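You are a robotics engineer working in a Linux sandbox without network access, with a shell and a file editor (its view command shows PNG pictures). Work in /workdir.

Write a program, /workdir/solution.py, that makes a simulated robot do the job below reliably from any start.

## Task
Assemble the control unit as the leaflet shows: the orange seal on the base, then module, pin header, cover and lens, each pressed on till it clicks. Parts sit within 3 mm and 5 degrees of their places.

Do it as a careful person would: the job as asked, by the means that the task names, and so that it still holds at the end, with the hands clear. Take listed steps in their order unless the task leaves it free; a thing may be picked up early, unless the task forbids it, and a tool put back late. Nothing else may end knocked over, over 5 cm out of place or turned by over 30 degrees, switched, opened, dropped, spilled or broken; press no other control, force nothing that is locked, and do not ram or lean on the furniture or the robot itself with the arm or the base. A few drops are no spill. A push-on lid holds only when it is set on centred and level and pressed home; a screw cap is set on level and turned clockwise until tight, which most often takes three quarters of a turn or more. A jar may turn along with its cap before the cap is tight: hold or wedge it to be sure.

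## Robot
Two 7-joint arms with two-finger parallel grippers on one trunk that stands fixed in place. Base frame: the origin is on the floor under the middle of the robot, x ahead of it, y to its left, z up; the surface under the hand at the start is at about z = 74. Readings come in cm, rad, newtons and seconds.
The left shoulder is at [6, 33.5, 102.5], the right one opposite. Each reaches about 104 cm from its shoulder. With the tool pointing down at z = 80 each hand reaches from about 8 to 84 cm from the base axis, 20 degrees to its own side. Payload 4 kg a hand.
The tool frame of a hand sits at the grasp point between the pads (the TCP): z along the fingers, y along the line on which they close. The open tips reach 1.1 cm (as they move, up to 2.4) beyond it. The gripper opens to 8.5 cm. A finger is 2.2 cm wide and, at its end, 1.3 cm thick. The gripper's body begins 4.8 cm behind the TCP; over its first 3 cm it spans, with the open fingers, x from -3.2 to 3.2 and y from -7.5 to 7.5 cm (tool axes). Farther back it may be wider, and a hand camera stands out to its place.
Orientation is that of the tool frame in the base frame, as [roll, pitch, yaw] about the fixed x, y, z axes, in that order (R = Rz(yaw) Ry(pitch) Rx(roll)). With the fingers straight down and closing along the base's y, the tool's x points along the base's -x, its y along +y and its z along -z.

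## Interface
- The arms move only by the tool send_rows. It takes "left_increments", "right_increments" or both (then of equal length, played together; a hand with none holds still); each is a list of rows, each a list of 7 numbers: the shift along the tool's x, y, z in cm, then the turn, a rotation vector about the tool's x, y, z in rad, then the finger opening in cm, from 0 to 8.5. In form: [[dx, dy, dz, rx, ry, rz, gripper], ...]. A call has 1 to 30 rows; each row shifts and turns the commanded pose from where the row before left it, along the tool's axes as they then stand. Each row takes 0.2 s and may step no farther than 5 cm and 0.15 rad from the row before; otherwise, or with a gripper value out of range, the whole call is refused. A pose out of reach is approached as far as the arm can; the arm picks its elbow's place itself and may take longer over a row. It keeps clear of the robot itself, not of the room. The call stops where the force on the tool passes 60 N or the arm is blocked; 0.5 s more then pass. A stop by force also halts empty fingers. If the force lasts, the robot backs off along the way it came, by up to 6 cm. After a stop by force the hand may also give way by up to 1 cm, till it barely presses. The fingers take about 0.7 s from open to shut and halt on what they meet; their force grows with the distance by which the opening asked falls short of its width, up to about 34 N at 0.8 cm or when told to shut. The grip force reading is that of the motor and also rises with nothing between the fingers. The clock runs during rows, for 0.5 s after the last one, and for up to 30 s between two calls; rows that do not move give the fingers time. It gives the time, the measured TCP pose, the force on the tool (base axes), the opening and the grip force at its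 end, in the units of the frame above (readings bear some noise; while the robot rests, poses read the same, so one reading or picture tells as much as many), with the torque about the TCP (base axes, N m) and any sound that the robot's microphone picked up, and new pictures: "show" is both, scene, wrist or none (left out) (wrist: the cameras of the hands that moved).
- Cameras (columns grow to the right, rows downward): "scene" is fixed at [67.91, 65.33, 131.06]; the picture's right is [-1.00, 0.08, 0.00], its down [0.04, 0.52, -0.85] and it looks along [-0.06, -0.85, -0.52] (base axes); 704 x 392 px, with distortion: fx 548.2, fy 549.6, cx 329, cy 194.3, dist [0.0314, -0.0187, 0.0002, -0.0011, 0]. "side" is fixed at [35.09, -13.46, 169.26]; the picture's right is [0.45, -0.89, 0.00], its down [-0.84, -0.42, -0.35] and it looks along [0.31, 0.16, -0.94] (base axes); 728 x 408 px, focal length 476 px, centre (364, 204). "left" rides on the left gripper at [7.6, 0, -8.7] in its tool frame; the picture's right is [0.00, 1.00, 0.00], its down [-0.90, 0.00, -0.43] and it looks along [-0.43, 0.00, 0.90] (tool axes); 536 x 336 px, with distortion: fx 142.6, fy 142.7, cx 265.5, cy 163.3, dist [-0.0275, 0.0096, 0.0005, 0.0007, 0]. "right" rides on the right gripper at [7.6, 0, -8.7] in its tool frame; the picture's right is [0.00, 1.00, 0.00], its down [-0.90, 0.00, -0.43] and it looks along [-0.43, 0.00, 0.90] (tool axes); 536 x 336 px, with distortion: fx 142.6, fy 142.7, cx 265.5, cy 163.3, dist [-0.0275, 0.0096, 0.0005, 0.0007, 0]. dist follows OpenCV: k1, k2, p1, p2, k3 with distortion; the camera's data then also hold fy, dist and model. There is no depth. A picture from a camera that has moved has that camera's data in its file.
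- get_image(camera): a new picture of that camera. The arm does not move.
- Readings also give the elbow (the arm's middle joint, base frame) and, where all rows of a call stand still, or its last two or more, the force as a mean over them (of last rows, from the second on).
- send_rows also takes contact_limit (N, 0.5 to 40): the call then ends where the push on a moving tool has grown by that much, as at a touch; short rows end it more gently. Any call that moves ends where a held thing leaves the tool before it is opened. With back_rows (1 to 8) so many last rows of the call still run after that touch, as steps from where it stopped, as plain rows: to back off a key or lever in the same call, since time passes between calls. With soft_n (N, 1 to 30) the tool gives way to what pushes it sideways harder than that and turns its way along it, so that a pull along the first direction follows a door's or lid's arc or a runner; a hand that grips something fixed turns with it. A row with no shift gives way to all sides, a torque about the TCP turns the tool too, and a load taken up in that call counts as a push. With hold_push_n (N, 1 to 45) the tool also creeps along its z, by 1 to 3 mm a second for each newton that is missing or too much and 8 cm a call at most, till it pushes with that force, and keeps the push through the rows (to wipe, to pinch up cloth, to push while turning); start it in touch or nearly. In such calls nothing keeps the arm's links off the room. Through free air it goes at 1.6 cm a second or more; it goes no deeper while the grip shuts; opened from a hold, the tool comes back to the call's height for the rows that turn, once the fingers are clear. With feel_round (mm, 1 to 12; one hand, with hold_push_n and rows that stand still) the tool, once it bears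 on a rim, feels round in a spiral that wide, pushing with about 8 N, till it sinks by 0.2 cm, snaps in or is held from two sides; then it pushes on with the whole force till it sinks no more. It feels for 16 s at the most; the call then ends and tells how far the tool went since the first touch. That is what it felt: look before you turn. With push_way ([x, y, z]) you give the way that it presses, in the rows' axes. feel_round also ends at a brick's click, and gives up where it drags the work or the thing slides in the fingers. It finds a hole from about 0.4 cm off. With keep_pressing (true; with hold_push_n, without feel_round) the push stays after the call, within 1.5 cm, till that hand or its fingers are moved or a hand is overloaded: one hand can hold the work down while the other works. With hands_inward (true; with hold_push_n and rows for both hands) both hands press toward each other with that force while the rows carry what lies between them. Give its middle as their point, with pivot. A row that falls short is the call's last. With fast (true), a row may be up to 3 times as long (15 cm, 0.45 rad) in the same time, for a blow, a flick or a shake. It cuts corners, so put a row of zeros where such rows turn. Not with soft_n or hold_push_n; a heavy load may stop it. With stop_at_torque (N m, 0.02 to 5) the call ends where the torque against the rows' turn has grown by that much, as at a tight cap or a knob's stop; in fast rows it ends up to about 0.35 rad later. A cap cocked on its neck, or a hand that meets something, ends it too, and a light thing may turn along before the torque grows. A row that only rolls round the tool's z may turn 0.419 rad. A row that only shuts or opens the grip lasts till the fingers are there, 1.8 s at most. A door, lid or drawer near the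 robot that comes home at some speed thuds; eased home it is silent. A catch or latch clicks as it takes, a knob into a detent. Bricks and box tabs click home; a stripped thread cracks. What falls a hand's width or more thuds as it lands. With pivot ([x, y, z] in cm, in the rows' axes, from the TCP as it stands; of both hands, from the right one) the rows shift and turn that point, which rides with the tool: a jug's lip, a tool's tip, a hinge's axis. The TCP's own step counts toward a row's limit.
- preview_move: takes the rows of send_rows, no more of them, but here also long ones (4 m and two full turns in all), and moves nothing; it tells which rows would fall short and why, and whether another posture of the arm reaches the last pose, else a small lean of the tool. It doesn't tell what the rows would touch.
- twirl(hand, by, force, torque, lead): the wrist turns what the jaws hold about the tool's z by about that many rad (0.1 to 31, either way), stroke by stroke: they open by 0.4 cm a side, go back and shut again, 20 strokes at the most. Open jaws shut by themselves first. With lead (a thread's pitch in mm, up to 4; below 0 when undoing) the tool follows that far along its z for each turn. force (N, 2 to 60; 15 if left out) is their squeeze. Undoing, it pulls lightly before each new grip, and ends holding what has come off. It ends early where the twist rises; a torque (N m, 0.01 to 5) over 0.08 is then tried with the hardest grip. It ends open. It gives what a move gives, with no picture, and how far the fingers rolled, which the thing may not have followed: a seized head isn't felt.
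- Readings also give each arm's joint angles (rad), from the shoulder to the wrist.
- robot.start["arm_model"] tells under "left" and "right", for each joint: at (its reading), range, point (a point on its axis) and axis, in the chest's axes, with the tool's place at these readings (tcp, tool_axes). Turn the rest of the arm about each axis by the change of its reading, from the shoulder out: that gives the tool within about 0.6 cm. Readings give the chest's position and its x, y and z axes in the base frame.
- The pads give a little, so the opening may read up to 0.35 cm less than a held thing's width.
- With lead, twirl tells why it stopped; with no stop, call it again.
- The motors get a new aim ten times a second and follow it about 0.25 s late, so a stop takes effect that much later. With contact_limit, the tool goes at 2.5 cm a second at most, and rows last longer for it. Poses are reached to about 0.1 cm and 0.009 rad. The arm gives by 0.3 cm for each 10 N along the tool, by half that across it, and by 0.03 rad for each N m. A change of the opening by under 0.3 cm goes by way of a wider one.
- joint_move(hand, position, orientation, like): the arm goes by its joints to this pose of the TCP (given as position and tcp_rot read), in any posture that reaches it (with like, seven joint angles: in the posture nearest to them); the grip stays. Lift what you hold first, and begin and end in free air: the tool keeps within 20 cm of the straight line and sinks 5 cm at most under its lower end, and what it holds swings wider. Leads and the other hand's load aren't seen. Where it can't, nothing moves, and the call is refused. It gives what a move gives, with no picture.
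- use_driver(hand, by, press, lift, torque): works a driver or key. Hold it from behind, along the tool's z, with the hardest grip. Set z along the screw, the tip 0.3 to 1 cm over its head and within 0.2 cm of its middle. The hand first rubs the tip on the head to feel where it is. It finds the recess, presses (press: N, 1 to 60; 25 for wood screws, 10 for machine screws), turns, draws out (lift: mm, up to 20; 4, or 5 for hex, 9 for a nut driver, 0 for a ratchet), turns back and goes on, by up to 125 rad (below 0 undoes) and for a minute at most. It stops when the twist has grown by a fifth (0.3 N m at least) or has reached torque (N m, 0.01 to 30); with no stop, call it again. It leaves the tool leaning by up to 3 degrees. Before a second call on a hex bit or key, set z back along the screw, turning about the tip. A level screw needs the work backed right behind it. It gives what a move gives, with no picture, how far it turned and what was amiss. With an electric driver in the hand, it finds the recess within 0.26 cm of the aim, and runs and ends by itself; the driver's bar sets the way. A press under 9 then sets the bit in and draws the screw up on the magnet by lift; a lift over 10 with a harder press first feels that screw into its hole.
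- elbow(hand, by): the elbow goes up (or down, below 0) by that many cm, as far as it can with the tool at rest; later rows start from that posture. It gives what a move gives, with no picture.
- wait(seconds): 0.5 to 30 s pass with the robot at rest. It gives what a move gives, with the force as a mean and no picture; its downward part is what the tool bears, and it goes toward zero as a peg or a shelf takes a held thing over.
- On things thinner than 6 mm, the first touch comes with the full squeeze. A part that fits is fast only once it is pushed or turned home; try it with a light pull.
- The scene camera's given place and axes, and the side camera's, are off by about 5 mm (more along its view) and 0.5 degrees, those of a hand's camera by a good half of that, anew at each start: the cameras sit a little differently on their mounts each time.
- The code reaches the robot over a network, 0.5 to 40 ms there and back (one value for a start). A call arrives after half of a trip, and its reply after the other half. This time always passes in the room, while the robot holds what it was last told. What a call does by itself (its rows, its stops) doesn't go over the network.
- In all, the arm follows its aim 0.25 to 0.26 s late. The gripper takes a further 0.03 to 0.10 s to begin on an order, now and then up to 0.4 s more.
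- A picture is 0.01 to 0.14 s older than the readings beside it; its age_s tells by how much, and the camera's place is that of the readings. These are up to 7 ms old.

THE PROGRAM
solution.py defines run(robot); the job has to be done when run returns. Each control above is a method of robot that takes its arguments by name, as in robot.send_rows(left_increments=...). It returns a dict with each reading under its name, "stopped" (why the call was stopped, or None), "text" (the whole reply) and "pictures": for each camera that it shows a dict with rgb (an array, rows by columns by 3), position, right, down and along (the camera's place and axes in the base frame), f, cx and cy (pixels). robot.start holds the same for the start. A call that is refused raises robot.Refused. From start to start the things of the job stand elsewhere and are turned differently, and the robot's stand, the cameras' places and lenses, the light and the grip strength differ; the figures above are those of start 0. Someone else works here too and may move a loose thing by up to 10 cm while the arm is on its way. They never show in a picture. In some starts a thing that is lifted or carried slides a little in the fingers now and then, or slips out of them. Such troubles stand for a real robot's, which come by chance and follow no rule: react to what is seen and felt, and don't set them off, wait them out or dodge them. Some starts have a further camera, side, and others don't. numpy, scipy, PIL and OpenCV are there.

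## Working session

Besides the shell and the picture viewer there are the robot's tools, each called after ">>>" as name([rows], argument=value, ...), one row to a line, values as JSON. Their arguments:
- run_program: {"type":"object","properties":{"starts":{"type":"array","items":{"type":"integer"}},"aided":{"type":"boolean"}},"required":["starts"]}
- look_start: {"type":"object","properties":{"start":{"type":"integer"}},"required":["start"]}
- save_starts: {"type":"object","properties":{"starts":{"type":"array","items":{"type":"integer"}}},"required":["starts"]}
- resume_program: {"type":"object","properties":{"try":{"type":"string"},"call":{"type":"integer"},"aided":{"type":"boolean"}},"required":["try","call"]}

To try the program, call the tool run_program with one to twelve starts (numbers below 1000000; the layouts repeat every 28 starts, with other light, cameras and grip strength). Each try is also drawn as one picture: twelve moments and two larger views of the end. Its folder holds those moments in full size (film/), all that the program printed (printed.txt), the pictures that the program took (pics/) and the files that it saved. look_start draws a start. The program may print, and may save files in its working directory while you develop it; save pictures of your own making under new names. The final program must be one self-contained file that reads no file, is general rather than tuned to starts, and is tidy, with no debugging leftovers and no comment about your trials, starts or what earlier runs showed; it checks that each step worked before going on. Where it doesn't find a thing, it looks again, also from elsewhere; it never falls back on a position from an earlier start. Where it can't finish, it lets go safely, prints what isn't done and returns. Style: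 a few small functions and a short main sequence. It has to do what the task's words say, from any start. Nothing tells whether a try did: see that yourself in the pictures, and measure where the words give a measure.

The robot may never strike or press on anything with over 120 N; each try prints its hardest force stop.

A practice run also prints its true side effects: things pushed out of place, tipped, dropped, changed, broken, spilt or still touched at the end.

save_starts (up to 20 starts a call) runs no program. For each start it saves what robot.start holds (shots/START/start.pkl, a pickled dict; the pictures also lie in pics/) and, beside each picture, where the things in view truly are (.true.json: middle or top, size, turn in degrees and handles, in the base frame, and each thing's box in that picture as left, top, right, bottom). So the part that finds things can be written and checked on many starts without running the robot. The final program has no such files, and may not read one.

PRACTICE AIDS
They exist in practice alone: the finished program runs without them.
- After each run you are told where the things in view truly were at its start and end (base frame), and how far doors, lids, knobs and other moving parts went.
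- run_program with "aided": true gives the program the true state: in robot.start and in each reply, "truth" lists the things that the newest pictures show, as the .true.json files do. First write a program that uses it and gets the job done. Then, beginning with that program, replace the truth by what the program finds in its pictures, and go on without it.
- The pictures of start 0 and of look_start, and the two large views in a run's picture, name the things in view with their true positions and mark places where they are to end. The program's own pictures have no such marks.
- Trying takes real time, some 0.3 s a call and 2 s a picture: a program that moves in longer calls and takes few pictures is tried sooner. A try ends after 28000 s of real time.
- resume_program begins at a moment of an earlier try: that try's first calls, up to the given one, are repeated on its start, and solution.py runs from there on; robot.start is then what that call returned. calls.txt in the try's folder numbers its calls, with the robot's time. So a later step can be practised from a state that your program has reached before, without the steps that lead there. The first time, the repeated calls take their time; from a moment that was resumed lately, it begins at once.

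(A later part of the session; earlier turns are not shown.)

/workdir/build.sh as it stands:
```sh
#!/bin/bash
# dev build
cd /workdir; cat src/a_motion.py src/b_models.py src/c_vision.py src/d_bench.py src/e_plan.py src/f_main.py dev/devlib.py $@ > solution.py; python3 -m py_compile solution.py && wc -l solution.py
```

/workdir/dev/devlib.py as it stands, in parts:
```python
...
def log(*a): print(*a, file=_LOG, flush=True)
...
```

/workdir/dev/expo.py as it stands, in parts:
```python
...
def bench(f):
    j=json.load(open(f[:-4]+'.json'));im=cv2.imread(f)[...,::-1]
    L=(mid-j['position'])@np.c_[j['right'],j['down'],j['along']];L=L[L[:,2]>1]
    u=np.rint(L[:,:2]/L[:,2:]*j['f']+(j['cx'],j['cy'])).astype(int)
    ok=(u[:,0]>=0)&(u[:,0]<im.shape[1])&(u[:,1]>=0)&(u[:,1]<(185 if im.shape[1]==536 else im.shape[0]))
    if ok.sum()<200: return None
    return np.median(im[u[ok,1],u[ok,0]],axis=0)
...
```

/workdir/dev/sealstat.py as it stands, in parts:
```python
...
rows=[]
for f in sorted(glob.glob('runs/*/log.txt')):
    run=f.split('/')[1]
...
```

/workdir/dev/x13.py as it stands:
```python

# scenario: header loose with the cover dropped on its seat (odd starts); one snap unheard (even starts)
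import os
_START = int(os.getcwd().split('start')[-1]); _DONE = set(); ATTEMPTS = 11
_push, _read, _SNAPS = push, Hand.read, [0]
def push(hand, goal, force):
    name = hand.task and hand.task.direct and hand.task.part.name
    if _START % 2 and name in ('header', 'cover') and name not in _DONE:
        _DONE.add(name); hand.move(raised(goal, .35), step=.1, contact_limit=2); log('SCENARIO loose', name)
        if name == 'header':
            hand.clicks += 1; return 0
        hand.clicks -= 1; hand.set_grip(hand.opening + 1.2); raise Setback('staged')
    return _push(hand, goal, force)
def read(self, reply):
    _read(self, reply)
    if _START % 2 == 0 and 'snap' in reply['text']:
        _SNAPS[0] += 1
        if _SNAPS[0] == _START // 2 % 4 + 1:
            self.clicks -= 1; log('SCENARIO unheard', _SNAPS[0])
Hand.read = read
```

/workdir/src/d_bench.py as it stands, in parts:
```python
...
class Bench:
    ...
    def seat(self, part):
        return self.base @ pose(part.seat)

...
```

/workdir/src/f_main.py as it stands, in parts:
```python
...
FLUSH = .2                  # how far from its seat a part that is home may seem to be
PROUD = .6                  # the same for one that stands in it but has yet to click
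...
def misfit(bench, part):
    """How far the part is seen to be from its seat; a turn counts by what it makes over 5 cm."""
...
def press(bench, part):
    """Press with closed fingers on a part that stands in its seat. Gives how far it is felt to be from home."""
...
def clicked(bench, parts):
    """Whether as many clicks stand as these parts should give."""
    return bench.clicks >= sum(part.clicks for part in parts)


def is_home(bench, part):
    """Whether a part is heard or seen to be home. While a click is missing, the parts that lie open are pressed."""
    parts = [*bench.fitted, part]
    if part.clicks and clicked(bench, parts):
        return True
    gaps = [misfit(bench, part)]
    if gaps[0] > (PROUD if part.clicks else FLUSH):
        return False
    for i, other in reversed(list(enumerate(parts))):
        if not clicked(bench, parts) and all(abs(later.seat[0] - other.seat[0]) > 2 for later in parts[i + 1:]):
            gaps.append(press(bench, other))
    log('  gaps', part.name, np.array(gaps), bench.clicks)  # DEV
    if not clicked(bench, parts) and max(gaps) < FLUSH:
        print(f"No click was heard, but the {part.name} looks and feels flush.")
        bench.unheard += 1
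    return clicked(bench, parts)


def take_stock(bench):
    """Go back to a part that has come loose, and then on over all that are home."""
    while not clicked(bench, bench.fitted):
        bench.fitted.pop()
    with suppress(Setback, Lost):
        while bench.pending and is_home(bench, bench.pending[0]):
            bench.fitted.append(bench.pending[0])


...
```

```bash
cd /workdir && grep -H -E -A2 "^sits +lens" runs/0[2-5]*_start*/log.txt | grep -E "pushed|sits" | sed -e 's/  */ /g' -e 's/stopped in row.*//' -e 's/runs\///' -e 's/\/log.txt//' | cut -c1-200 | tail -70; echo; grep -h -E "^sits +(module|header|cover)" runs/0[4-5]*_start*/log.txt | sed -e 's/  */ /g' | awk '{print}' | sed -e 's/at \[.*share/share/' | cut -c1-200 | tail -60
```

```text
050_start2:sits lens l #198 at [48. 5.43 77.97] yaw 40 tilt 0.0 share [0. 0. 0.] | err [-7.9 4.23 3.42] yaw -2 true tilt 90 | vs expected [ 0.07 -0.01 -0.09] [ 0. 0. -1.6]
050_start2:sits lens l #214 at [47.96 5.47 77.96] yaw 42 tilt 0.0 share [0. 0. 0.] | err [-13.64 8.27 3.41] yaw 4 true tilt 90 | vs expected [ 0.08 0.04 -0.1 ] [-0. 0. 0.2]
050_start2:sits lens l #224 at [48.01 5.43 77.99] yaw 41 tilt 0.0 share [0. 0. 0.] | err [-13.59 8.23 3.44] yaw 3 true tilt 90 | vs expected [ 0.08 -0. -0.07] [ 0. -0. -1.1]
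050_start2:sits lens l #234 at [47.99 5.49 77.97] yaw 41 tilt 0.0 share [0. 0. 0.] | err [-13.61 8.29 3.42] yaw 3 true tilt 90 | vs expected [ 0.1 0.04 -0.09] [ 0. 0. -0.6]
050_start2:sits lens l #244 at [47.98 5.44 77.98] yaw 42 tilt 0.0 share [0. 0. 0.] | err [-13.62 8.24 3.43] yaw 4 true tilt 90 | vs expected [ 0.08 0.01 -0.08] [-0. 0. 0.4]
050_start2:sits lens l #260 at [47.99 5.46 77.98] yaw 43 tilt 0.0 share [0. 0. 0.] | err [-7.91 4.16 3.43] yaw 3 true tilt 90 | vs expected [ 0.09 0.02 -0.07] [0. 0. 1.1]
050_start2:sits lens l #267 at [47.98 5.48 77.98] yaw 42 tilt 0.0 share [0. 0. 0.] | err [-7.92 4.18 3.43] yaw 2 true tilt 90 | vs expected [ 0.09 0.05 -0.08] [-0. 0. 0.]
050_start2:sits lens l #274 at [47.98 5.45 78. ] yaw 43 tilt 0.0 share [0. 0. 0.] | err [-7.92 4.15 3.45] yaw 3 true tilt 90 | vs expected [ 0.09 0.01 -0.06] [-0. 0. 1.3]
050_start2:sits lens l #287 at [48. 5.46 77.97] yaw 41 tilt 0.0 share [0. 0. 0.] | err [-14.1 7.36 3.42] yaw -2 true tilt 90 | vs expected [ 0.1 0.02 -0.09] [ 0. 0. -0.5]
050_start2:sits lens l #297 at [47.99 5.47 78. ] yaw 42 tilt 0.0 share [0. 0. 0.] | err [-14.1 7.37 3.45] yaw -1 true tilt 90 | vs expected [ 0.09 0.03 -0.06] [-0. 0. 0.8]
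050_start2:sits lens l #307 at [47.98 5.47 77.98] yaw 43 tilt 0.0 share [0. 0. 0.] | err [-14.12 7.37 3.43] yaw 0 true tilt 90 | vs expected [ 0.09 0.03 -0.08] [-0. 0. 1.5]
050_start2:sits lens l #323 at [47.98 5.48 77.98] yaw 42 tilt 0.0 share [0. 0. 0.] | err [-13.92 7.48 3.33] yaw 2 true tilt 90 | vs expected [ 0.09 0.02 -0.07] [-0. 0. 0.1]
050_start2:sits lens l #336 at [47.98 5.43 77.99] yaw 43 tilt 0.0 share [0. 0. 0.] | err [-13.92 7.43 3.34] yaw 3 true tilt 90 | vs expected [ 0.07 -0.02 -0.07] [ 0. -0. 1.4]
050_start3:sits lens r #48 at [ 44.26 -23.82 78.11] yaw 1 tilt 0.0 share [0. 0. 0.] | err [-12.34 -23.62 3.46] yaw -1 true tilt 90 | vs expected [ 0.07 -0.02 0.05] [ 0. 0. -0.]
050_start3:sits lens r #58 at [ 44.28 -23.79 78.09] yaw 1 tilt 0.0 share [0. 0. 0.] | err [-12.32 -23.59 3.44] yaw -1 true tilt 90 | vs expected [ 0.09 -0. 0.03] [-0. 0. 0.1]
050_start3:sits lens r #71 at [ 44.25 -23.8 78.08] yaw 1 tilt 0.0 share [0. 0. 0.] | err [-12.35 -23.6 3.43] yaw -1 true tilt 90 | vs expected [ 0.07 -0.01 0.02] [0. 0. 0.2]
050_start3:sits lens r #84 at [ 44.26 -23.79 78.09] yaw 1 tilt 0.0 share [0. 0. 0.] | err [-19.34 -25.39 3.34] yaw -12 true tilt 0 | vs expected [ 0.09 -0. 0.03] [ 0. 0. -0.2]
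050_start4:sits lens r #62 at [66.71 -9.48 78.12] yaw -121 tilt 0.0 share [0. 0. 0.] | err [14.41 -4.68 3.37] yaw 2 true tilt 0 | vs expected [0.1 0. 0.04] [ 0. 0. -0.1]
050_start4:sits lens r #78 at [66.74 -9.49 78.12] yaw -120 tilt 0.0 share [0. 0. 0.] | err [ 8.74 -9.39 3.57] yaw -0 true tilt 90 | vs expected [0.09 0. 0.05] [0. 0. 0.4]
050_start4:sits lens r #85 at [66.74 -9.45 78.09] yaw -121 tilt 0.0 share [0. 0. 0.] | err [ 8.74 -9.35 3.54] yaw -1 true tilt 90 | vs expected [ 0.07 -0.01 0.02] [-0. 0. -0.2]
050_start4:sits lens r #95 at [66.7 -9.49 78.1 ] yaw -121 tilt 0.0 share [0. 0. 0.] | err [ 8.7 -9.39 3.55] yaw -1 true tilt 90 | vs expected [ 0.11 -0.01 0.03] [ 0. 0. -0.4]
050_start4:sits lens r #105 at [66.71 -9.46 78.12] yaw -121 tilt 0.0 share [0. 0. 0.] | err [ 8.61 -9.36 3.57] yaw -6 true tilt 90 | vs expected [ 0.08 -0.02 0.04] [-0. 0. -0.9]
050_start4:sits lens r #121 at [66.72 -9.49 78.12] yaw -120 tilt 0.0 share [0. 0. 0.] | err [ 15.42 -11.49 3.37] yaw 9 true tilt 0 | vs expected [ 0.11 -0. 0.04] [0. 0. 0.1]
050_start5:sits lens r #54 at [49.42 -5.21 78.04] yaw -93 tilt 0.0 share [0. 0. 0.] | err [-11.58 -12.21 3.29] yaw 6 true tilt 0 | vs expected [ 0.08 0.03 -0.04] [-0. -0. 0.2]
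050_start5:sits lens r #70 at [49.38 -5.21 78.03] yaw -93 tilt 0.0 share [0. 0. 0.] | err [-8.82 -5.31 3.48] yaw -0 true tilt 90 | vs expected [ 0.08 -0.01 -0.04] [-0. -0. -0.4]
050_start5:sits lens r #80 at [49.39 -5.19 78.01] yaw -93 tilt 0.0 share [0. 0. 0.] | err [-8.81 -5.29 3.46] yaw 0 true tilt 90 | vs expected [ 0.08 -0.01 -0.07] [-0. -0. 0.2]
050_start5:sits lens r #90 at [49.4 -5.18 78.01] yaw -92 tilt 0.0 share [0. 0. 0.] | err [-8.8 -5.28 3.46] yaw 1 true tilt 90 | vs expected [ 0.06 -0. -0.06] [-0. -0. 0.4]
050_start5:sits lens r #100 at [49.39 -5.18 78. ] yaw -93 tilt 0.0 share [0. 0. 0.] | err [-8.41 -5.88 3.35] yaw 8 true tilt 90 | vs expected [ 0.05 -0.01 -0.07] [-0. 0. -0.1]
050_start5:sits lens r #113 at [49.4 -5.21 78.01] yaw -93 tilt 0.0 share [0. 0. 0.] | err [-12.4 -0.01 3.46] yaw -1 true tilt 90 | vs expected [ 0.08 -0.01 -0.07] [-0. 0. 0.1]
050_start5:sits lens r #120 at [49.4 -5.2 78. ] yaw -93 tilt 0.0 share [0. 0. 0.] | err [-12.4 -0. 3.45] yaw -1 true tilt 90 | vs expected [ 0.07 -0.01 -0.07] [-0. -0. -0.6]
050_start5:sits lens r #127 at [49.4 -5.2 78.04] yaw -92 tilt 0.0 share [0. 0. 0.] | err [-12.4 -0. 3.49] yaw -0 true tilt 90 | vs expected [ 0.08 0.01 -0.03] [-0. 0. 0.5]
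050_start6:sits lens r #58 at [59.4 -4.89 78.09] yaw 177 tilt 0.0 share [0. 0. 0.] | err [ 0.9 -9.69 3.34] yaw -1 true tilt 0 | vs expected [ 0.07 -0.02 0.01] [ 0. -0. 1.1]
050_start6:sits lens r #71 at [59.38 -4.88 78.09] yaw 175 tilt 0.0 share [0. 0. 0.] | err [ 7.28 -6.98 3.54] yaw -1 true tilt 90 | vs expected [ 0.08 -0.03 0.01] [ 0. -0. -1.8]
050_start6:sits lens r #81 at [59.39 -4.9 78.06] yaw 175 tilt 0.0 share [0. 0. 0.] | err [ 7.29 -7. 3.51] yaw -1 true tilt 90 | vs expected [ 0.08 -0.01 -0.02] [ 0. 0. -1.6]
050_start6:sits lens r #91 at [59.38 -4.89 78.05] yaw 176 tilt 0.0 share [0. 0. 0.] | err [ 7.28 -6.99 3.5 ] yaw -0 true tilt 90 | vs expected [ 0.08 -0.03 -0.03] [ 0. 0. -0.7]
050_start6:sits lens r #101 at [59.37 -4.89 78.07] yaw 177 tilt 0.0 share [0. 0. 0.] | err [ 7.27 -6.99 3.52] yaw 1 true tilt 90 | vs expected [ 0.08 -0.03 -0.01] [0. 0. 0.3]
050_start6:sits lens r #114 at [59.4 -4.88 78.05] yaw 174 tilt 0.0 share [0. 0. 0.] | err [-0.1 -7.18 3.3 ] yaw -4 true tilt 0 | vs expected [ 0.07 -0.02 -0.03] [ 0. -0. -2.2]
050_start6:sits lens r #123 at [59.46 -4.87 78.35] yaw 175 tilt 0.0 share [0.84 0.87 0.86] | err [0.06 0.03 0.1 ] yaw 7 true tilt 0 | vs expected [ 0.01 -0.03 0.27] [-0. -0. -2.]
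050_start6- pushed [ 0. -0.04 -0.18] 1.4 3 None
050_start6007:sits lens r #50 at [58.35 -5.89 78.12] yaw 135 tilt 0.0 share [0. 0. 0.] | err [-5.55 -8.19 3.37] yaw 10 true tilt 0 | vs expected [0.09 0.02 0.05] [-0. 0. 0.1]
050_start6007:sits lens r #63 at [58.35 -5.86 78.09] yaw 135 tilt 0.0 share [0. 0. 0.] | err [-12.45 -3.66 3.44] yaw -12 true tilt 90 | vs expected [0.11 0. 0.02] [0. 0. 0.5]
050_start6007:sits lens r #73 at [58.36 -5.87 78.12] yaw 135 tilt 0.0 share [0. 0. 0.] | err [-12.54 -3.77 3.57] yaw -12 true tilt 90 | vs expected [ 0.1 -0.01 0.05] [0. 0. 0.7]
050_start6007:sits lens r #80 at [58.35 -5.85 78.1 ] yaw 134 tilt 0.0 share [0. 0. 0.] | err [-12.55 -3.75 3.55] yaw -12 true tilt 90 | vs expected [ 0.11 -0. 0.02] [ 0. 0. -0.2]
050_start6007:sits lens r #87 at [58.35 -5.85 78.09] yaw 134 tilt 0.0 share [0. 0. 0.] | err [-12.55 -3.75 3.54] yaw -12 true tilt 90 | vs expected [0.11 0. 0.01] [ 0. 0. -0.4]
051_start36:sits lens r #48 at [ 56.82 -25.22 78. ] yaw 10 tilt 0.0 share [0. 0. 0.] | err [-19.88 -12.92 3.25] yaw 14 true tilt 180 | vs expected [ 0.1 0. -0.07] [-0. 0. 0.]
051_start36:sits lens r #64 at [ 56.79 -25.26 78.45] yaw 10 tilt 0.0 share [0.79 0.8 0.91] | err [-0.01 -0.06 -0.2 ] yaw -14 true tilt 178 | vs expected [ 0.05 -0.03 0.38] [ 0. 0. -0.6]
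051_start36- pushed [ 0.02 0.01 -0.63] 2.4 2 
051_start36:sits lens r #80 at [ 56.83 -25.23 78.02] yaw 9 tilt 0.0 share [0. 0. 0.] | err [ -1.17 -25.63 3.47] yaw 0 true tilt 90 | vs expected [ 0.09 -0.01 -0.06] [-0. 0. -1.1]
051_start4009:sits lens r #81 at [49.44 -5.11 78.23] yaw -92 tilt 0.0 share [0.82 0.82 0.75] | err [-0.06 0.09 -0.02] yaw -8 true tilt 0 | vs expected [ 0.04 -0.04 0.16] [-0. 0. 0.9]
051_start4009- pushed [ 0.04 0. -0.17] 2.5 3 None
051_start4012:sits lens r #50 at [ 57.49 -24.7 78.12] yaw 12 tilt 0.0 share [0.79 0.74 0.85] | err [ 0.09 -0. -0.03] yaw 2 true tilt 0 | vs expected [0.02 0.02 0.05] [ 0. -0. 1.6]
051_start4012- pushed [ 0.01 0.05 -0.18] -0.2 3 None
051_start92:sits lens r #50 at [ 57.2 -24.75 78.32] yaw 12 tilt 0.0 share [0.8 0.77 0.83] | err [ 0. -0.05 0.07] yaw 3 true tilt 0 | vs expected [ 0.02 -0.03 0.25] [ 0. -0. 0.4]
051_start92- pushed [-0.03 -0.03 -0.14] 8.5 3 None
052_start0:sits lens l #94 at [72.33 2.83 78.25] yaw 25 tilt 0.0 share [0.78 0.8 0.79] | err [-0.07 -0.07 0. ] yaw -8 true tilt 0 | vs expected [-0.01 0.03 0.18] [-0. -0. -0.5]
052_start0- pushed [ 0.04 -0.06 0.05] 3.3 2 None
052_start14:sits lens r #53 at [ 64.67 -12.83 78.22] yaw 151 tilt 0.0 share [0.83 0.86 0.85] | err [ 0.07 -0.03 0.07] yaw -6 true tilt 0 | vs expected [0.02 0. 0.14] [-0. 0. 0.4]
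052_start14- pushed [-0.07 0.08 -0.17] 1.6 3 
052_start2:sits lens l #93 at [47.99 5.41 77.98] yaw 42 tilt 0.0 share [0. 0. 0.] | err [-16.01 15.91 3.23] yaw -14 true tilt 0 | vs expected [ 0.11 0.02 -0.08] [0. 0. 0.7]
052_start2:sits lens l #112 at [47.97 5.37 77.97] yaw 43 tilt 0.0 share [0. 0. 0.] | err [-10.13 5.37 3.42] yaw -0 true tilt 90 | vs expected [ 0.08 0.02 -0.08] [0. 0. 1.4]
052_start2:sits lens l #126 at [47.95 5.36 78.32] yaw 42 tilt 0.0 share [0.79 0.84 0.71] | err [ 0.05 -0.04 0.07] yaw 11 true tilt 0 | vs expected [ 0.04 -0.05 0.26] [ 0. -0. 1.2]
052_start2- pushed [-0.03 -0.02 -0.19] 6.7 2 None
052_start6:sits lens r #53 at [59.69 -4.93 78.23] yaw -179 tilt 0.0 share [0.81 0.85 0.83] | err [0.09 0.07 0.08] yaw 3 true tilt 0 | vs expected [0. 0.01 0.15] [-0. 0. 3.1]
052_start6- pushed [ 0.02 0.06 -0.17] 1.7 2 
052_start6:sits lens r #69 at [59.58 -4.94 78.1 ] yaw 176 tilt 0.0 share [0. 0. 0.] | err [ 8.38 -7.94 3.25] yaw -3 true tilt 162 | vs expected [ 0.08 -0.02 0.01] [ 0. 0. -1.4]
052_start6:sits lens r #88 at [59.44 -5.13 78.08] yaw 179 tilt 0.0 share [0. 0. 0.] | err [ 0.74 -7.53 3.43] yaw 10 true tilt 90 | vs expected [ 0.11 -0.04 0. ] [-0. 0. -0.9]
052_start6:sits lens r #99 at [59.59 -5.16 78.34] yaw -178 tilt 0.0 share [0.85 0.87 0.88] | err [0.09 0.04 0.09] yaw 2 true tilt 0 | vs expected [ 0.03 -0.02 0.26] [-0. 0. 2.3]
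052_start6- pushed [-0.01 -0.01 -0.14] 5.7 2 None
052_start9:sits lens l #59 at [52.47 12. 78.23] yaw -59 tilt 0.0 share [0.87 0.82 0.86] | err [ 0.07 0.1 -0.02] yaw -14 true tilt 0 | vs expected [0.03 0.04 0.18] [ 0. 0. -0.]
052_start9- pushed [ 0. -0.06 -0.18] 2.2 4 None

sits module l #46 share [0. 0. 0.] | err [-12.38 -2.06 0.79] yaw -126 true tilt 180 | vs expected [ 0.16 0.03 -0.26] [-1.1 -9. 1. ]
sits module l #62 share [0. 0. 0.] | err [-12.55 -1.95 0.77] yaw -123 true tilt 180 | vs expected [ 0.2 0.02 -0.28] [ -0.8 -10.2 1. ]
sits module l #75 share [0. 0. 0.] | err [-9.53 6.23 0.07] yaw 31 true tilt 90 | vs expected [ 0.2 -0.02 -0.29] [ -2.5 -10.2 1.2]
sits cover l #97 share [0. 0. 0.] | err [-18.02 36.62 -0.14] yaw -13 true tilt 0 | vs expected [-0.08 0.15 -0.98] [6. 2.7 0.2]
sits module r #43 share [0.46 0.47 0.57] | err [-0.15 0.03 0.19] yaw -1 true tilt 0 | vs expected [-0. -0.04 0.31] [-2.1 2.5 -0.1]
sits module r #30 share [0. 0. 0.] | err [ 1.39 -9.49 0.57] yaw 36 true tilt 8 | vs expected [ 0.26 0.06 -0.6 ] [ 3.2 -10.7 -0.1]
sits module r #42 share [0.61 0.4 0.44] | err [ 0.01 -0.01 0.19] yaw -0 true tilt 0 | vs expected [0.1 0. 0.29] [0.7 0.1 0.2]
sits module l #32 share [0.54 0.48 0.45] | err [-0.02 -0.09 0.08] yaw 0 true tilt 0 | vs expected [-0.04 0.01 0.21] [0.4 1.6 0.9]
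sits header r #39 share [0. 0. 0.] | err [-24.69 -6.02 1.2 ] yaw 12 true tilt 90 | vs expected [ 0.15 -0.16 -0.95] [-0.1 0.1 -0.1]
sits header r #55 share [0. 0. 0.] | err [ -7.06 -11.44 1.16] yaw -1 true tilt 90 | vs expected [ 0.27 -0.11 -0.99] [-0.1 -0.1 -1.5]
sits module r #36 share [0. 0. 0.] | err [ 9.71 -39.81 0.44] yaw 126 true tilt 21 | vs expected [ 0.09 0.02 -0.34] [ 0.4 -0.1 0.1]
sits module r #43 share [0. 0. 0.] | err [ 8.46 -31.54 1.03] yaw 169 true tilt 8 | vs expected [ 0.26 0.07 -0.13] [ 0.8 -8.1 -0.1]
sits module r #53 share [0. 0. 0.] | err [ 8.3 -31.45 0.86] yaw 169 true tilt 8 | vs expected [ 0.16 0.03 -0.31] [ 1. -2.2 -0. ]
sits module r #63 share [0. 0. 0.] | err [ 7.68 -20.62 1.06] yaw -159 true tilt 8 | vs expected [ 0.28 0.03 -0.1 ] [ -3.2 -10.7 0.8]
sits cover l #115 share [0.44 0.38 0.51] | err [-0.03 -0.13 0.02] yaw 0 true tilt 0 | vs expected [-0.04 -0.01 0.06] [-0.3 0.7 0.2]
sits cover r #130 share [0.45 0.5 0.45] | err [-0.08 -0.1 0.07] yaw -1 true tilt 0 | vs expected [0.04 0. 0.11] [-0.3 -0.9 0.2]
sits cover r #143 share [0.38 0.42 0.51] | err [-0.13 -0.04 0.02] yaw -1 true tilt 0 | vs expected [ 0.01 -0.07 0.06] [-1.6 -0.6 0.2]
sits cover r #156 share [0.38 0.43 0.48] | err [-0.04 -0.04 0.04] yaw 0 true tilt 0 | vs expected [ 0.01 -0.01 0.09] [-0.6 -0.4 0.2]
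sits cover r #169 share [0.34 0.43 0.49] | err [-0.03 -0.07 0.07] yaw 0 true tilt 0 | vs expected [0.02 0. 0.11] [-0.3 -0.7 0.2]
sits cover r #176 share [0.24 0.33 0.4 ] | err [-0.08 -0.05 0.02] yaw -0 true tilt 0 | vs expected [-0.07 -0.02 0.07] [-0.6 1.1 0.1]
sits cover r #183 share [0.42 0.32 0.23] | err [-0.11 -0.06 0.03] yaw -0 true tilt 0 | vs expected [-0.07 -0.03 0.07] [-1. 1.2 0.1]
sits cover r #196 share [0.45 0.45 0.37] | err [-0.04 -0.05 0.03] yaw -0 true tilt 0 | vs expected [-0.01 -0.02 0.07] [-0.7 0. 0.3]
sits cover r #209 share [0.45 0.45 0.37] | err [-0.09 -0.07 0.06] yaw -0 true tilt 0 | vs expected [-0.01 -0.02 0.11] [-1. 0.1 0.2]
sits cover r #222 share [0.38 0.42 0.46] | err [-0.04 -0.04 0.08] yaw 0 true tilt 0 | vs expected [ 0. -0.01 0.13] [-0.6 -0.3 0.3]
sits cover r #236 share [0.56 0.35 0.31] | err [-0.11 -0.13 0.02] yaw -1 true tilt 0 | vs expected [-0. -0.04 0.07] [-0.9 -0. 0.1]
sits cover r #249 share [0.41 0.41 0.4 ] | err [-0.06 -0.12 0.1 ] yaw -0 true tilt 0 | vs expected [ 0.09 -0.03 0.14] [-0.7 -1.5 0.3]
sits cover r #262 share [0.52 0.36 0.35] | err [-0.02 -0.12 0.06] yaw 0 true tilt 0 | vs expected [-0. -0.01 0.11] [-0.4 -0.3 0.3]
sits cover r #275 share [0.41 0.38 0.37] | err [-0.08 -0.09 0.03] yaw -0 true tilt 0 | vs expected [ 0.11 -0.04 0.07] [-0.8 -1.7 0.3]
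sits cover r #288 share [0.31 0.47 0.43] | err [-0.04 -0.08 0.06] yaw 0 true tilt 0 | vs expected [-0. -0.02 0.1 ] [-0.6 -0.2 0.3]
sits cover r #301 share [0.47 0.37 0.37] | err [-0.03 -0.06 0.1 ] yaw -0 true tilt 0 | vs expected [0.08 0.01 0.14] [-0.1 -1. 0.2]
sits cover r #323 share [0.46 0.46 0.38] | err [-0.07 -0.03 0.08] yaw -1 true tilt 0 | vs expected [ 0.02 -0. 0.12] [-0.4 -0.4 0.2]
sits cover l #336 share [0.43 0.63 0.49] | err [ 0.01 -0.17 0.06] yaw -0 true tilt 0 | vs expected [ 0.11 -0.03 0.1 ] [-0.5 -2. -0.1]
sits cover r #353 share [0.5 0.36 0.38] | err [-0.11 -0.13 0.04] yaw -1 true tilt 0 | vs expected [0.11 0. 0.08] [ 0.2 -1.5 -0. ]
sits cover r #366 share [0.41 0.44 0.36] | err [-0.13 -0.05 0.06] yaw -0 true tilt 0 | vs expected [ 0.08 -0.06 0.11] [-1. -1.2 0.2]
sits cover l #391 share [0.47 0.41 0.52] | err [-0.04 -0.12 0.03] yaw -0 true tilt 0 | vs expected [ 0.07 -0.05 0.08] [-1.2 -1.3 0.1]
sits cover r #405 share [0.34 0.38 0.5 ] | err [-0.15 -0.04 0.07] yaw -0 true tilt 0 | vs expected [ 0.15 -0.04 0.11] [-0.7 -1.7 -0. ]
sits cover r #418 share [0.45 0.42 0.36] | err [-0.12 -0.04 0.11] yaw -0 true tilt 0 | vs expected [ 0.12 -0.06 0.16] [-1. -1.3 0.1]
sits cover l #443 share [0.46 0.43 0.5 ] | err [-0.06 -0.04 0.01] yaw -0 true tilt 0 | vs expected [ 0.05 -0.01 0.06] [-0.3 -0.7 0.2]
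sits cover r #457 share [0.35 0.37 0.52] | err [-0.15 -0.04 0.06] yaw -0 true tilt 0 | vs expected [ 0.17 -0.05 0.1 ] [-1. -2.1 0. ]
sits cover r #471 share [0.53 0.37 0.33] | err [-0.03 -0.08 0.09] yaw -1 true tilt 0 | vs expected [0.12 0.02 0.13] [ 0.3 -1.6 0.1]
sits cover r #493 share [0.46 0.42 0.35] | err [-0.03 -0.12 0.08] yaw -0 true tilt 0 | vs expected [0.03 0.03 0.12] [ 0.3 -0.7 0.2]
sits module r #34 share [0.6 0.56 0.5 ] | err [-0.1 -0.05 0.11] yaw -1 true tilt 0 | vs expected [-0.02 -0.05 0.23] [-1.9 0.9 -0.2]
sits module r #50 share [0.51 0.49 0.65] | err [-0.05 -0.01 0.08] yaw -1 true tilt 0 | vs expected [-0.01 -0.06 0.1 ] [-2.5 1.6 -0.3]
sits module l #70 share [0.57 0.5 0.55] | err [-0.02 0.02 0.08] yaw -1 true tilt 0 | vs expected [0.03 0.03 0.1 ] [-0.4 0.2 -0.2]
sits header r #44 share [0.85 0.81 0.74] | err [0.1 0.03 0.03] yaw -0 true tilt 0 | vs expected [0.01 0.05 0.17] [ 0.1 0.1 -0.1]
sits cover r #47 share [0.35 0.41 0.37] | err [0.05 0.02 0.15] yaw -0 true tilt 0 | vs expected [ 0.05 -0.07 0.28] [-1.7 -1. -0.1]
sits header l #80 share [0.5 0.61 0.7 ] | err [ 0.02 -0.04 0.09] yaw -1 true tilt 0 | vs expected [-0.05 -0.03 0.05] [-0.1 0.1 -0.2]
sits header r #44 share [0.81 0.81 0.87] | err [-0.03 -0.03 -0.03] yaw 1 true tilt 0 | vs expected [-0. 0.01 0.14] [ 0.1 -0.1 0.5]
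sits cover r #47 share [0.41 0.32 0.34] | err [-0.06 0.06 0.04] yaw 0 true tilt 0 | vs expected [-0.04 0.05 0.2 ] [1. 0.1 0.3]
sits module r #38 share [0.51 0.46 0.58] | err [-0.14 -0.02 0.12] yaw -1 true tilt 0 | vs expected [ 0. -0. 0.27] [-1.5 1.9 -0.5]
sits cover r #53 share [0.33 0.44 0.36] | err [-0.09 0.08 -0.01] yaw -0 true tilt 0 | vs expected [-0.06 -0.05 0.05] [-1.2 0.7 0.1]
sits header r #46 share [0. 0. 0.] | err [-8.73 1.6 0.3 ] yaw -50 true tilt 90 | vs expected [ 0.19 -0.13 -1.13] [-0.1 -0. -0.9]
sits header r #56 share [0. 0. 0.] | err [-7.63 2.46 0.23] yaw -44 true tilt 90 | vs expected [ 0.22 -0.14 -1.21] [-0.1 -0. -0.6]
sits header r #69 share [0. 0. 0.] | err [-7.42 -0.05 0.91] yaw 81 true tilt 90 | vs expected [ 0.23 -0.14 -1.22] [-0.1 -0.1 -0.6]
sits header r #87 share [0.82 0.83 0.81] | err [-0.07 0.05 0. ] yaw 1 true tilt 0 | vs expected [0.01 0.04 0.17] [0.1 0. 0.8]
sits cover r #90 share [0.33 0.35 0.32] | err [-0.03 0.04 0.08] yaw -0 true tilt 0 | vs expected [ 0.06 -0.03 0.24] [-1.4 -1.2 -0. ]
sits cover r #66 share [0.32 0.31 0.46] | err [ 0.03 -0.01 0.05] yaw 0 true tilt 0 | vs expected [-0.02 -0.01 0.08] [-0.6 0.1 -0.2]
sits module r #32 share [0.6 0.53 0.49] | err [-0.01 -0.01 0.11] yaw 0 true tilt 0 | vs expected [0.03 0.04 0.13] [ 0.8 0.4 -0. ]
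sits header l #44 share [0.88 0.79 0.78] | err [ 0.05 0.08 -0.07] yaw -1 true tilt 0 | vs expected [0.04 0.02 0.1 ] [ 0. -0.1 -0.4]
sits cover l #47 share [0.36 0.5 0.33] | err [0.03 0.05 0.05] yaw -0 true tilt 0 | vs expected [ 0.09 -0.06 0.21] [-1.6 -1.1 -0.6]
```

```bash
cd /workdir && python3 - <<'E'
p='src/f_main.py'; s=open(p).read()
old=s[s.index("def is_home(bench, part):"):s.index("def take_stock(bench):")]
new='''def is_home(bench, part):
    """Whether a part is heard, seen or felt to be home. While a click is missing, those that lie open are pressed."""
    parts, gaps = [*bench.fitted, part], []
    if part.clicks and clicked(bench, parts):
        return True
    if misfit(bench, part) > (PROUD if part.clicks else FLUSH):
        return False
    for i, other in reversed(list(enumerate(parts))):
        if not clicked(bench, parts) and all(abs(later.seat[0] - other.seat[0]) > 2 for later in parts[i + 1:]):
            gaps.append(press(bench, other))
    log('  gaps', part.name, np.array(gaps), bench.clicks)  # DEV
    if not clicked(bench, parts) and max(gaps) < FLUSH:
        print(f"No click was heard, but the {part.name} is in its seat and feels flush.")
        bench.unheard += 1
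    return clicked(bench, parts)


'''
open(p,'w').write(s.replace(old,new))
E
./build.sh dev/x13.py
```

```text
1435 solution.py
```

>>> run_program(starts=[0,6,22,16], aided=true)

```text
start 0: the program ran to its end; ended at 545 s after 365 calls; force stops 0; side effects: none; picture: runs/053_start0/film.png
truly, at the start (base frame, cm): housing base middle [56.0, -11.0, 74.7], turned -93.0 degrees; frame seal middle [50.5, 2.8, 74.2], turned 130.0 degrees; driver module middle [65.2, 2.8, 74.8], turned 156.0 degrees; pin header middle [60.0, 15.6, 76.8], turned 126.0 degrees; housing cover middle [71.9, -7.7, 75.5], turned 113.0 degrees; signal lens middle [49.1, -7.5, 74.8], turned -137.0 degrees; seal rest middle [56.5, 13.0, 74.5], turned -90.0 degrees; header stand middle [68.5, 14.0, 74.6], turned -90.0 degrees; lens stand middle [69.5, -24.0, 74.6], turned -90.0 degrees
truly, at the end (base frame, cm): housing base middle [55.5, -11.0, 74.7], turned -95.0 degrees; frame seal middle [55.5, -11.1, 74.7], turned 85.0 degrees; driver module middle [55.6, -9.9, 76.0], turned -95.0 degrees; pin header middle [55.2, -13.7, 76.8], turned -94.0 degrees; housing cover middle [55.5, -11.0, 76.4], turned -95.0 degrees; signal lens middle [55.6, -9.6, 78.2], turned 114.0 degrees
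No click was heard, but the module is in its seat and feels flush.
The control unit is assembled.

start 6: the program ran to its end; ended at 620 s after 389 calls; force stops 0; side effects: none; picture: runs/053_start6/film.png
truly, at the start (base frame, cm): housing base middle [57.9, -5.2, 74.7], turned 177.0 degrees; frame seal middle [58.7, 23.6, 74.2], turned 163.0 degrees; driver module middle [49.3, 11.3, 74.8], turned 91.0 degrees; pin header middle [67.7, -13.2, 75.8], turned -87.0 degrees; housing cover middle [75.3, -4.2, 75.5], turned -133.0 degrees; signal lens middle [54.0, -16.3, 74.8], turned -62.0 degrees; seal rest middle [56.5, 13.0, 74.5], turned -90.0 degrees; header stand middle [68.5, 14.0, 74.6], turned -90.0 degrees; lens stand middle [69.5, -24.0, 74.6], turned -90.0 degrees
truly, at the end (base frame, cm): housing base middle [58.2, -4.8, 74.7], turned 177.0 degrees; frame seal middle [58.2, -4.8, 74.7], turned -3.0 degrees; driver module middle [59.4, -4.9, 76.0], turned 177.0 degrees; pin header middle [55.5, -4.7, 76.8], turned -2.0 degrees; housing cover middle [58.2, -4.8, 76.4], turned 177.0 degrees; signal lens middle [59.7, -4.9, 78.2], turned 98.0 degrees
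Trying again: the cover has slipped out of the fingers.
No click was heard, but the lens is in its seat and feels flush.
The control unit is assembled.

start 22: the program ran to its end; ended at 565 s after 379 calls; force stops 0; side effects: none; picture: runs/053_start22/film.png
truly, at the start (base frame, cm): housing base middle [63.5, 1.8, 74.7], turned 176.0 degrees; frame seal middle [62.5, 21.0, 74.7], turned 117.0 degrees; driver module middle [73.3, -11.5, 74.8], turned -74.0 degrees; pin header middle [78.6, 32.3, 75.8], turned 179.0 degrees; housing cover middle [67.4, -22.1, 75.5], turned 162.0 degrees; signal lens middle [68.4, -4.5, 74.8], turned 42.0 degrees; seal rest middle [64.3, 14.2, 74.5], turned -71.0 degrees; lens stand middle [79.5, -24.0, 74.6], turned -90.0 degrees; header stand middle [78.5, 14.0, 74.6], turned -90.0 degrees
truly, at the end (base frame, cm): housing base middle [63.5, 2.3, 74.7], turned 176.0 degrees; frame seal middle [63.6, 2.2, 74.7], turned 176.0 degrees; driver module middle [64.7, 2.2, 76.0], turned 175.0 degrees; pin header middle [60.8, 2.5, 76.8], turned 176.0 degrees; housing cover middle [63.5, 2.3, 76.4], turned 176.0 degrees; signal lens middle [65.0, 2.2, 78.2], turned 115.0 degrees
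No click was heard, but the lens is in its seat and feels flush.
The control unit is assembled.

start 16: the program ran to its end; ended at 570 s after 387 calls; force stops 0; side effects: none; picture: runs/053_start16/film.png
truly, at the start (base frame, cm): housing base middle [60.6, -2.6, 74.7], turned -179.0 degrees; frame seal middle [78.2, -7.2, 74.2], turned -34.0 degrees; driver module middle [53.9, 7.5, 74.8], turned 68.0 degrees; pin header middle [77.7, -17.8, 75.8], turned -86.0 degrees; housing cover middle [62.7, -12.8, 75.5], turned 162.0 degrees; signal lens middle [70.8, 0.8, 74.8], turned 112.0 degrees; lens stand middle [74.5, -24.0, 74.6], turned -90.0 degrees; seal rest middle [61.5, 13.0, 74.5], turned -90.0 degrees; header stand middle [73.5, 14.0, 74.6], turned -90.0 degrees
truly, at the end (base frame, cm): housing base middle [60.8, -2.8, 74.7], turned -179.0 degrees; frame seal middle [60.8, -2.7, 74.7], turned 1.0 degrees; driver module middle [62.0, -2.8, 76.0], turned -179.0 degrees; pin header middle [58.1, -2.8, 76.8], turned 1.0 degrees; housing cover middle [60.8, -2.8, 76.4], turned -179.0 degrees; signal lens middle [62.3, -2.8, 78.2], turned -28.0 degrees
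No click was heard, but the module is in its seat and feels flush.
The control unit is assembled.
```

```bash
cd /workdir && cat final.py && python3 final.py && mkdir -p old/w10 && cp src/*.py old/w10/ && cp solution.py old/tidy4.py && wc -l solution.py && grep -nE "DEV|truth|open\(|pickle|\blog\(|report|peek|note\(" solution.py; awk 'length>120' solution.py | wc -l; python3 -m pyflakes solution.py 2>&1 | head; python3 - <<'E'
import ast,builtins,re
src=open('/workdir/solution.py').read(); t=ast.parse(src)
defs=[n.name for n in ast.walk(t) if isinstance(n,(ast.FunctionDef,ast.ClassDef))]
consts=[x.id for n in t.body if isinstance(n,ast.Assign) for tt in n.targets for x in ast.walk(tt) if isinstance(x,ast.Name)]
print('unused:',[d for d in defs+consts if len(re.findall(r'\b'+d+r'\b',src))<2])
import importlib.util,sys
spec=importlib.util.spec_from_file_location('s','/workdir/solution.py'); m=importlib.util.module_from_spec(spec); sys.modules['s']=m; spec.loader.exec_module(m)
import symtable
def walk(tb):
    for s in tb.get_symbols():
        if s.is_global() and s.is_referenced() and not hasattr(m,s.get_name()) and not hasattr(builtins,s.get_name()): print('undefined',tb.get_name(),s.get_name())
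    for c in tb.get_children(): walk(c)
walk(symtable.symtable(src,'s','exec'))
E
ls runs | sed 's/.*_start//' | sort -n | uniq | tr '\n' ' '; cat tab.py | head -40
```

```text
import re, sys, py_compile
names = 'a_motion b_models c_vision d_bench e_plan f_main'.split()
text = ''.join(open(f'src/{n}.py').read() for n in names)
a = '''def hand_view(hand, picture=None):  # DEV signature
    """A picture from the hand's camera, undistorted and balanced by the bench's colour."""
    if picture is None:  # DEV
        hand.stay()
        picture = seen(hand, hand.robot.get_image(camera=hand.side))["pictures"][hand.side]
'''
b = '''def hand_view(hand):
    """A picture from the hand's camera, undistorted and balanced by the bench's colour."""
    hand.stay()
    picture = hand.robot.get_image(camera=hand.side)["pictures"][hand.side]
'''
assert a in text
text = text.replace(a, b)
text = ''.join(l for l in text.splitlines(True) if '# DEV' not in l)
assert 'DEV' not in text
out = sys.argv[1] if len(sys.argv) > 1 else 'solution.py'
open(out, 'w').write(text)
py_compile.compile(out, doraise=True)
print(len(text.splitlines()), 'lines')
1332 lines
1332 solution.py
0
python3.13: No module named pyflakes
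unused: ['run']
0 1 2 3 4 5 6 7 8 9 10 11 12 13 14 15 16 17 18 19 20 21 22 23 24 25 26 27 29 30 31 36 64 92 120 1000 1001 1002 1003 1004 1005 1006 1007 1008 1009 1010 1011 1012 1013 1014 1015 1016 1017 1018 1019 1020 1021 1022 1023 1024 1025 1026 1027 1028 1029 1030 1031 1032 1033 1034 2000 2001 2002 2003 2004 2005 2006 2007 2008 2009 2010 2011 2100 2101 3000 3001 3002 3003 3004 3005 3006 3007 3008 3009 3010 3011 3012 3013 3014 3015 3016 3017 3018 3019 3020 3021 3022 3023 4000 4001 4002 4003 4004 4005 4006 4007 4008 4009 4010 4011 4012 4013 4014 4015 4016 4017 5995 5996 5997 5998 6000 6001 6003 6004 6005 6007 6011 6015 18018 29019 31001 42002 53003 64004 71234 75005 86006 97007 108008 152871 263518 348905 417762 509433 628190 733347 846021 875015 901558 977704 999999 import json,glob,pickle,sys,os
for s in sorted(int(x) for x in os.listdir('shots')):
    th={}
    for f in glob.glob(f'shots/{s}/pics/*.true.json'):
        for t in json.load(open(f))['things']: th[t['name']]=t
    st=pickle.load(open(f'shots/{s}/start.pkl','rb'))
    print('==',s,list(st['pictures']),st['left_position'],st['right_position'],st['chest position'])
    for n,t in th.items(): print('  ',n.ljust(14),t['centre'],t['size'],t['yaw'],t['tilt'],t['foot_top_z'],{k:v for k,v in t.items() if k not in('name','centre','size','yaw','tilt','foot_top_z','box')})
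```

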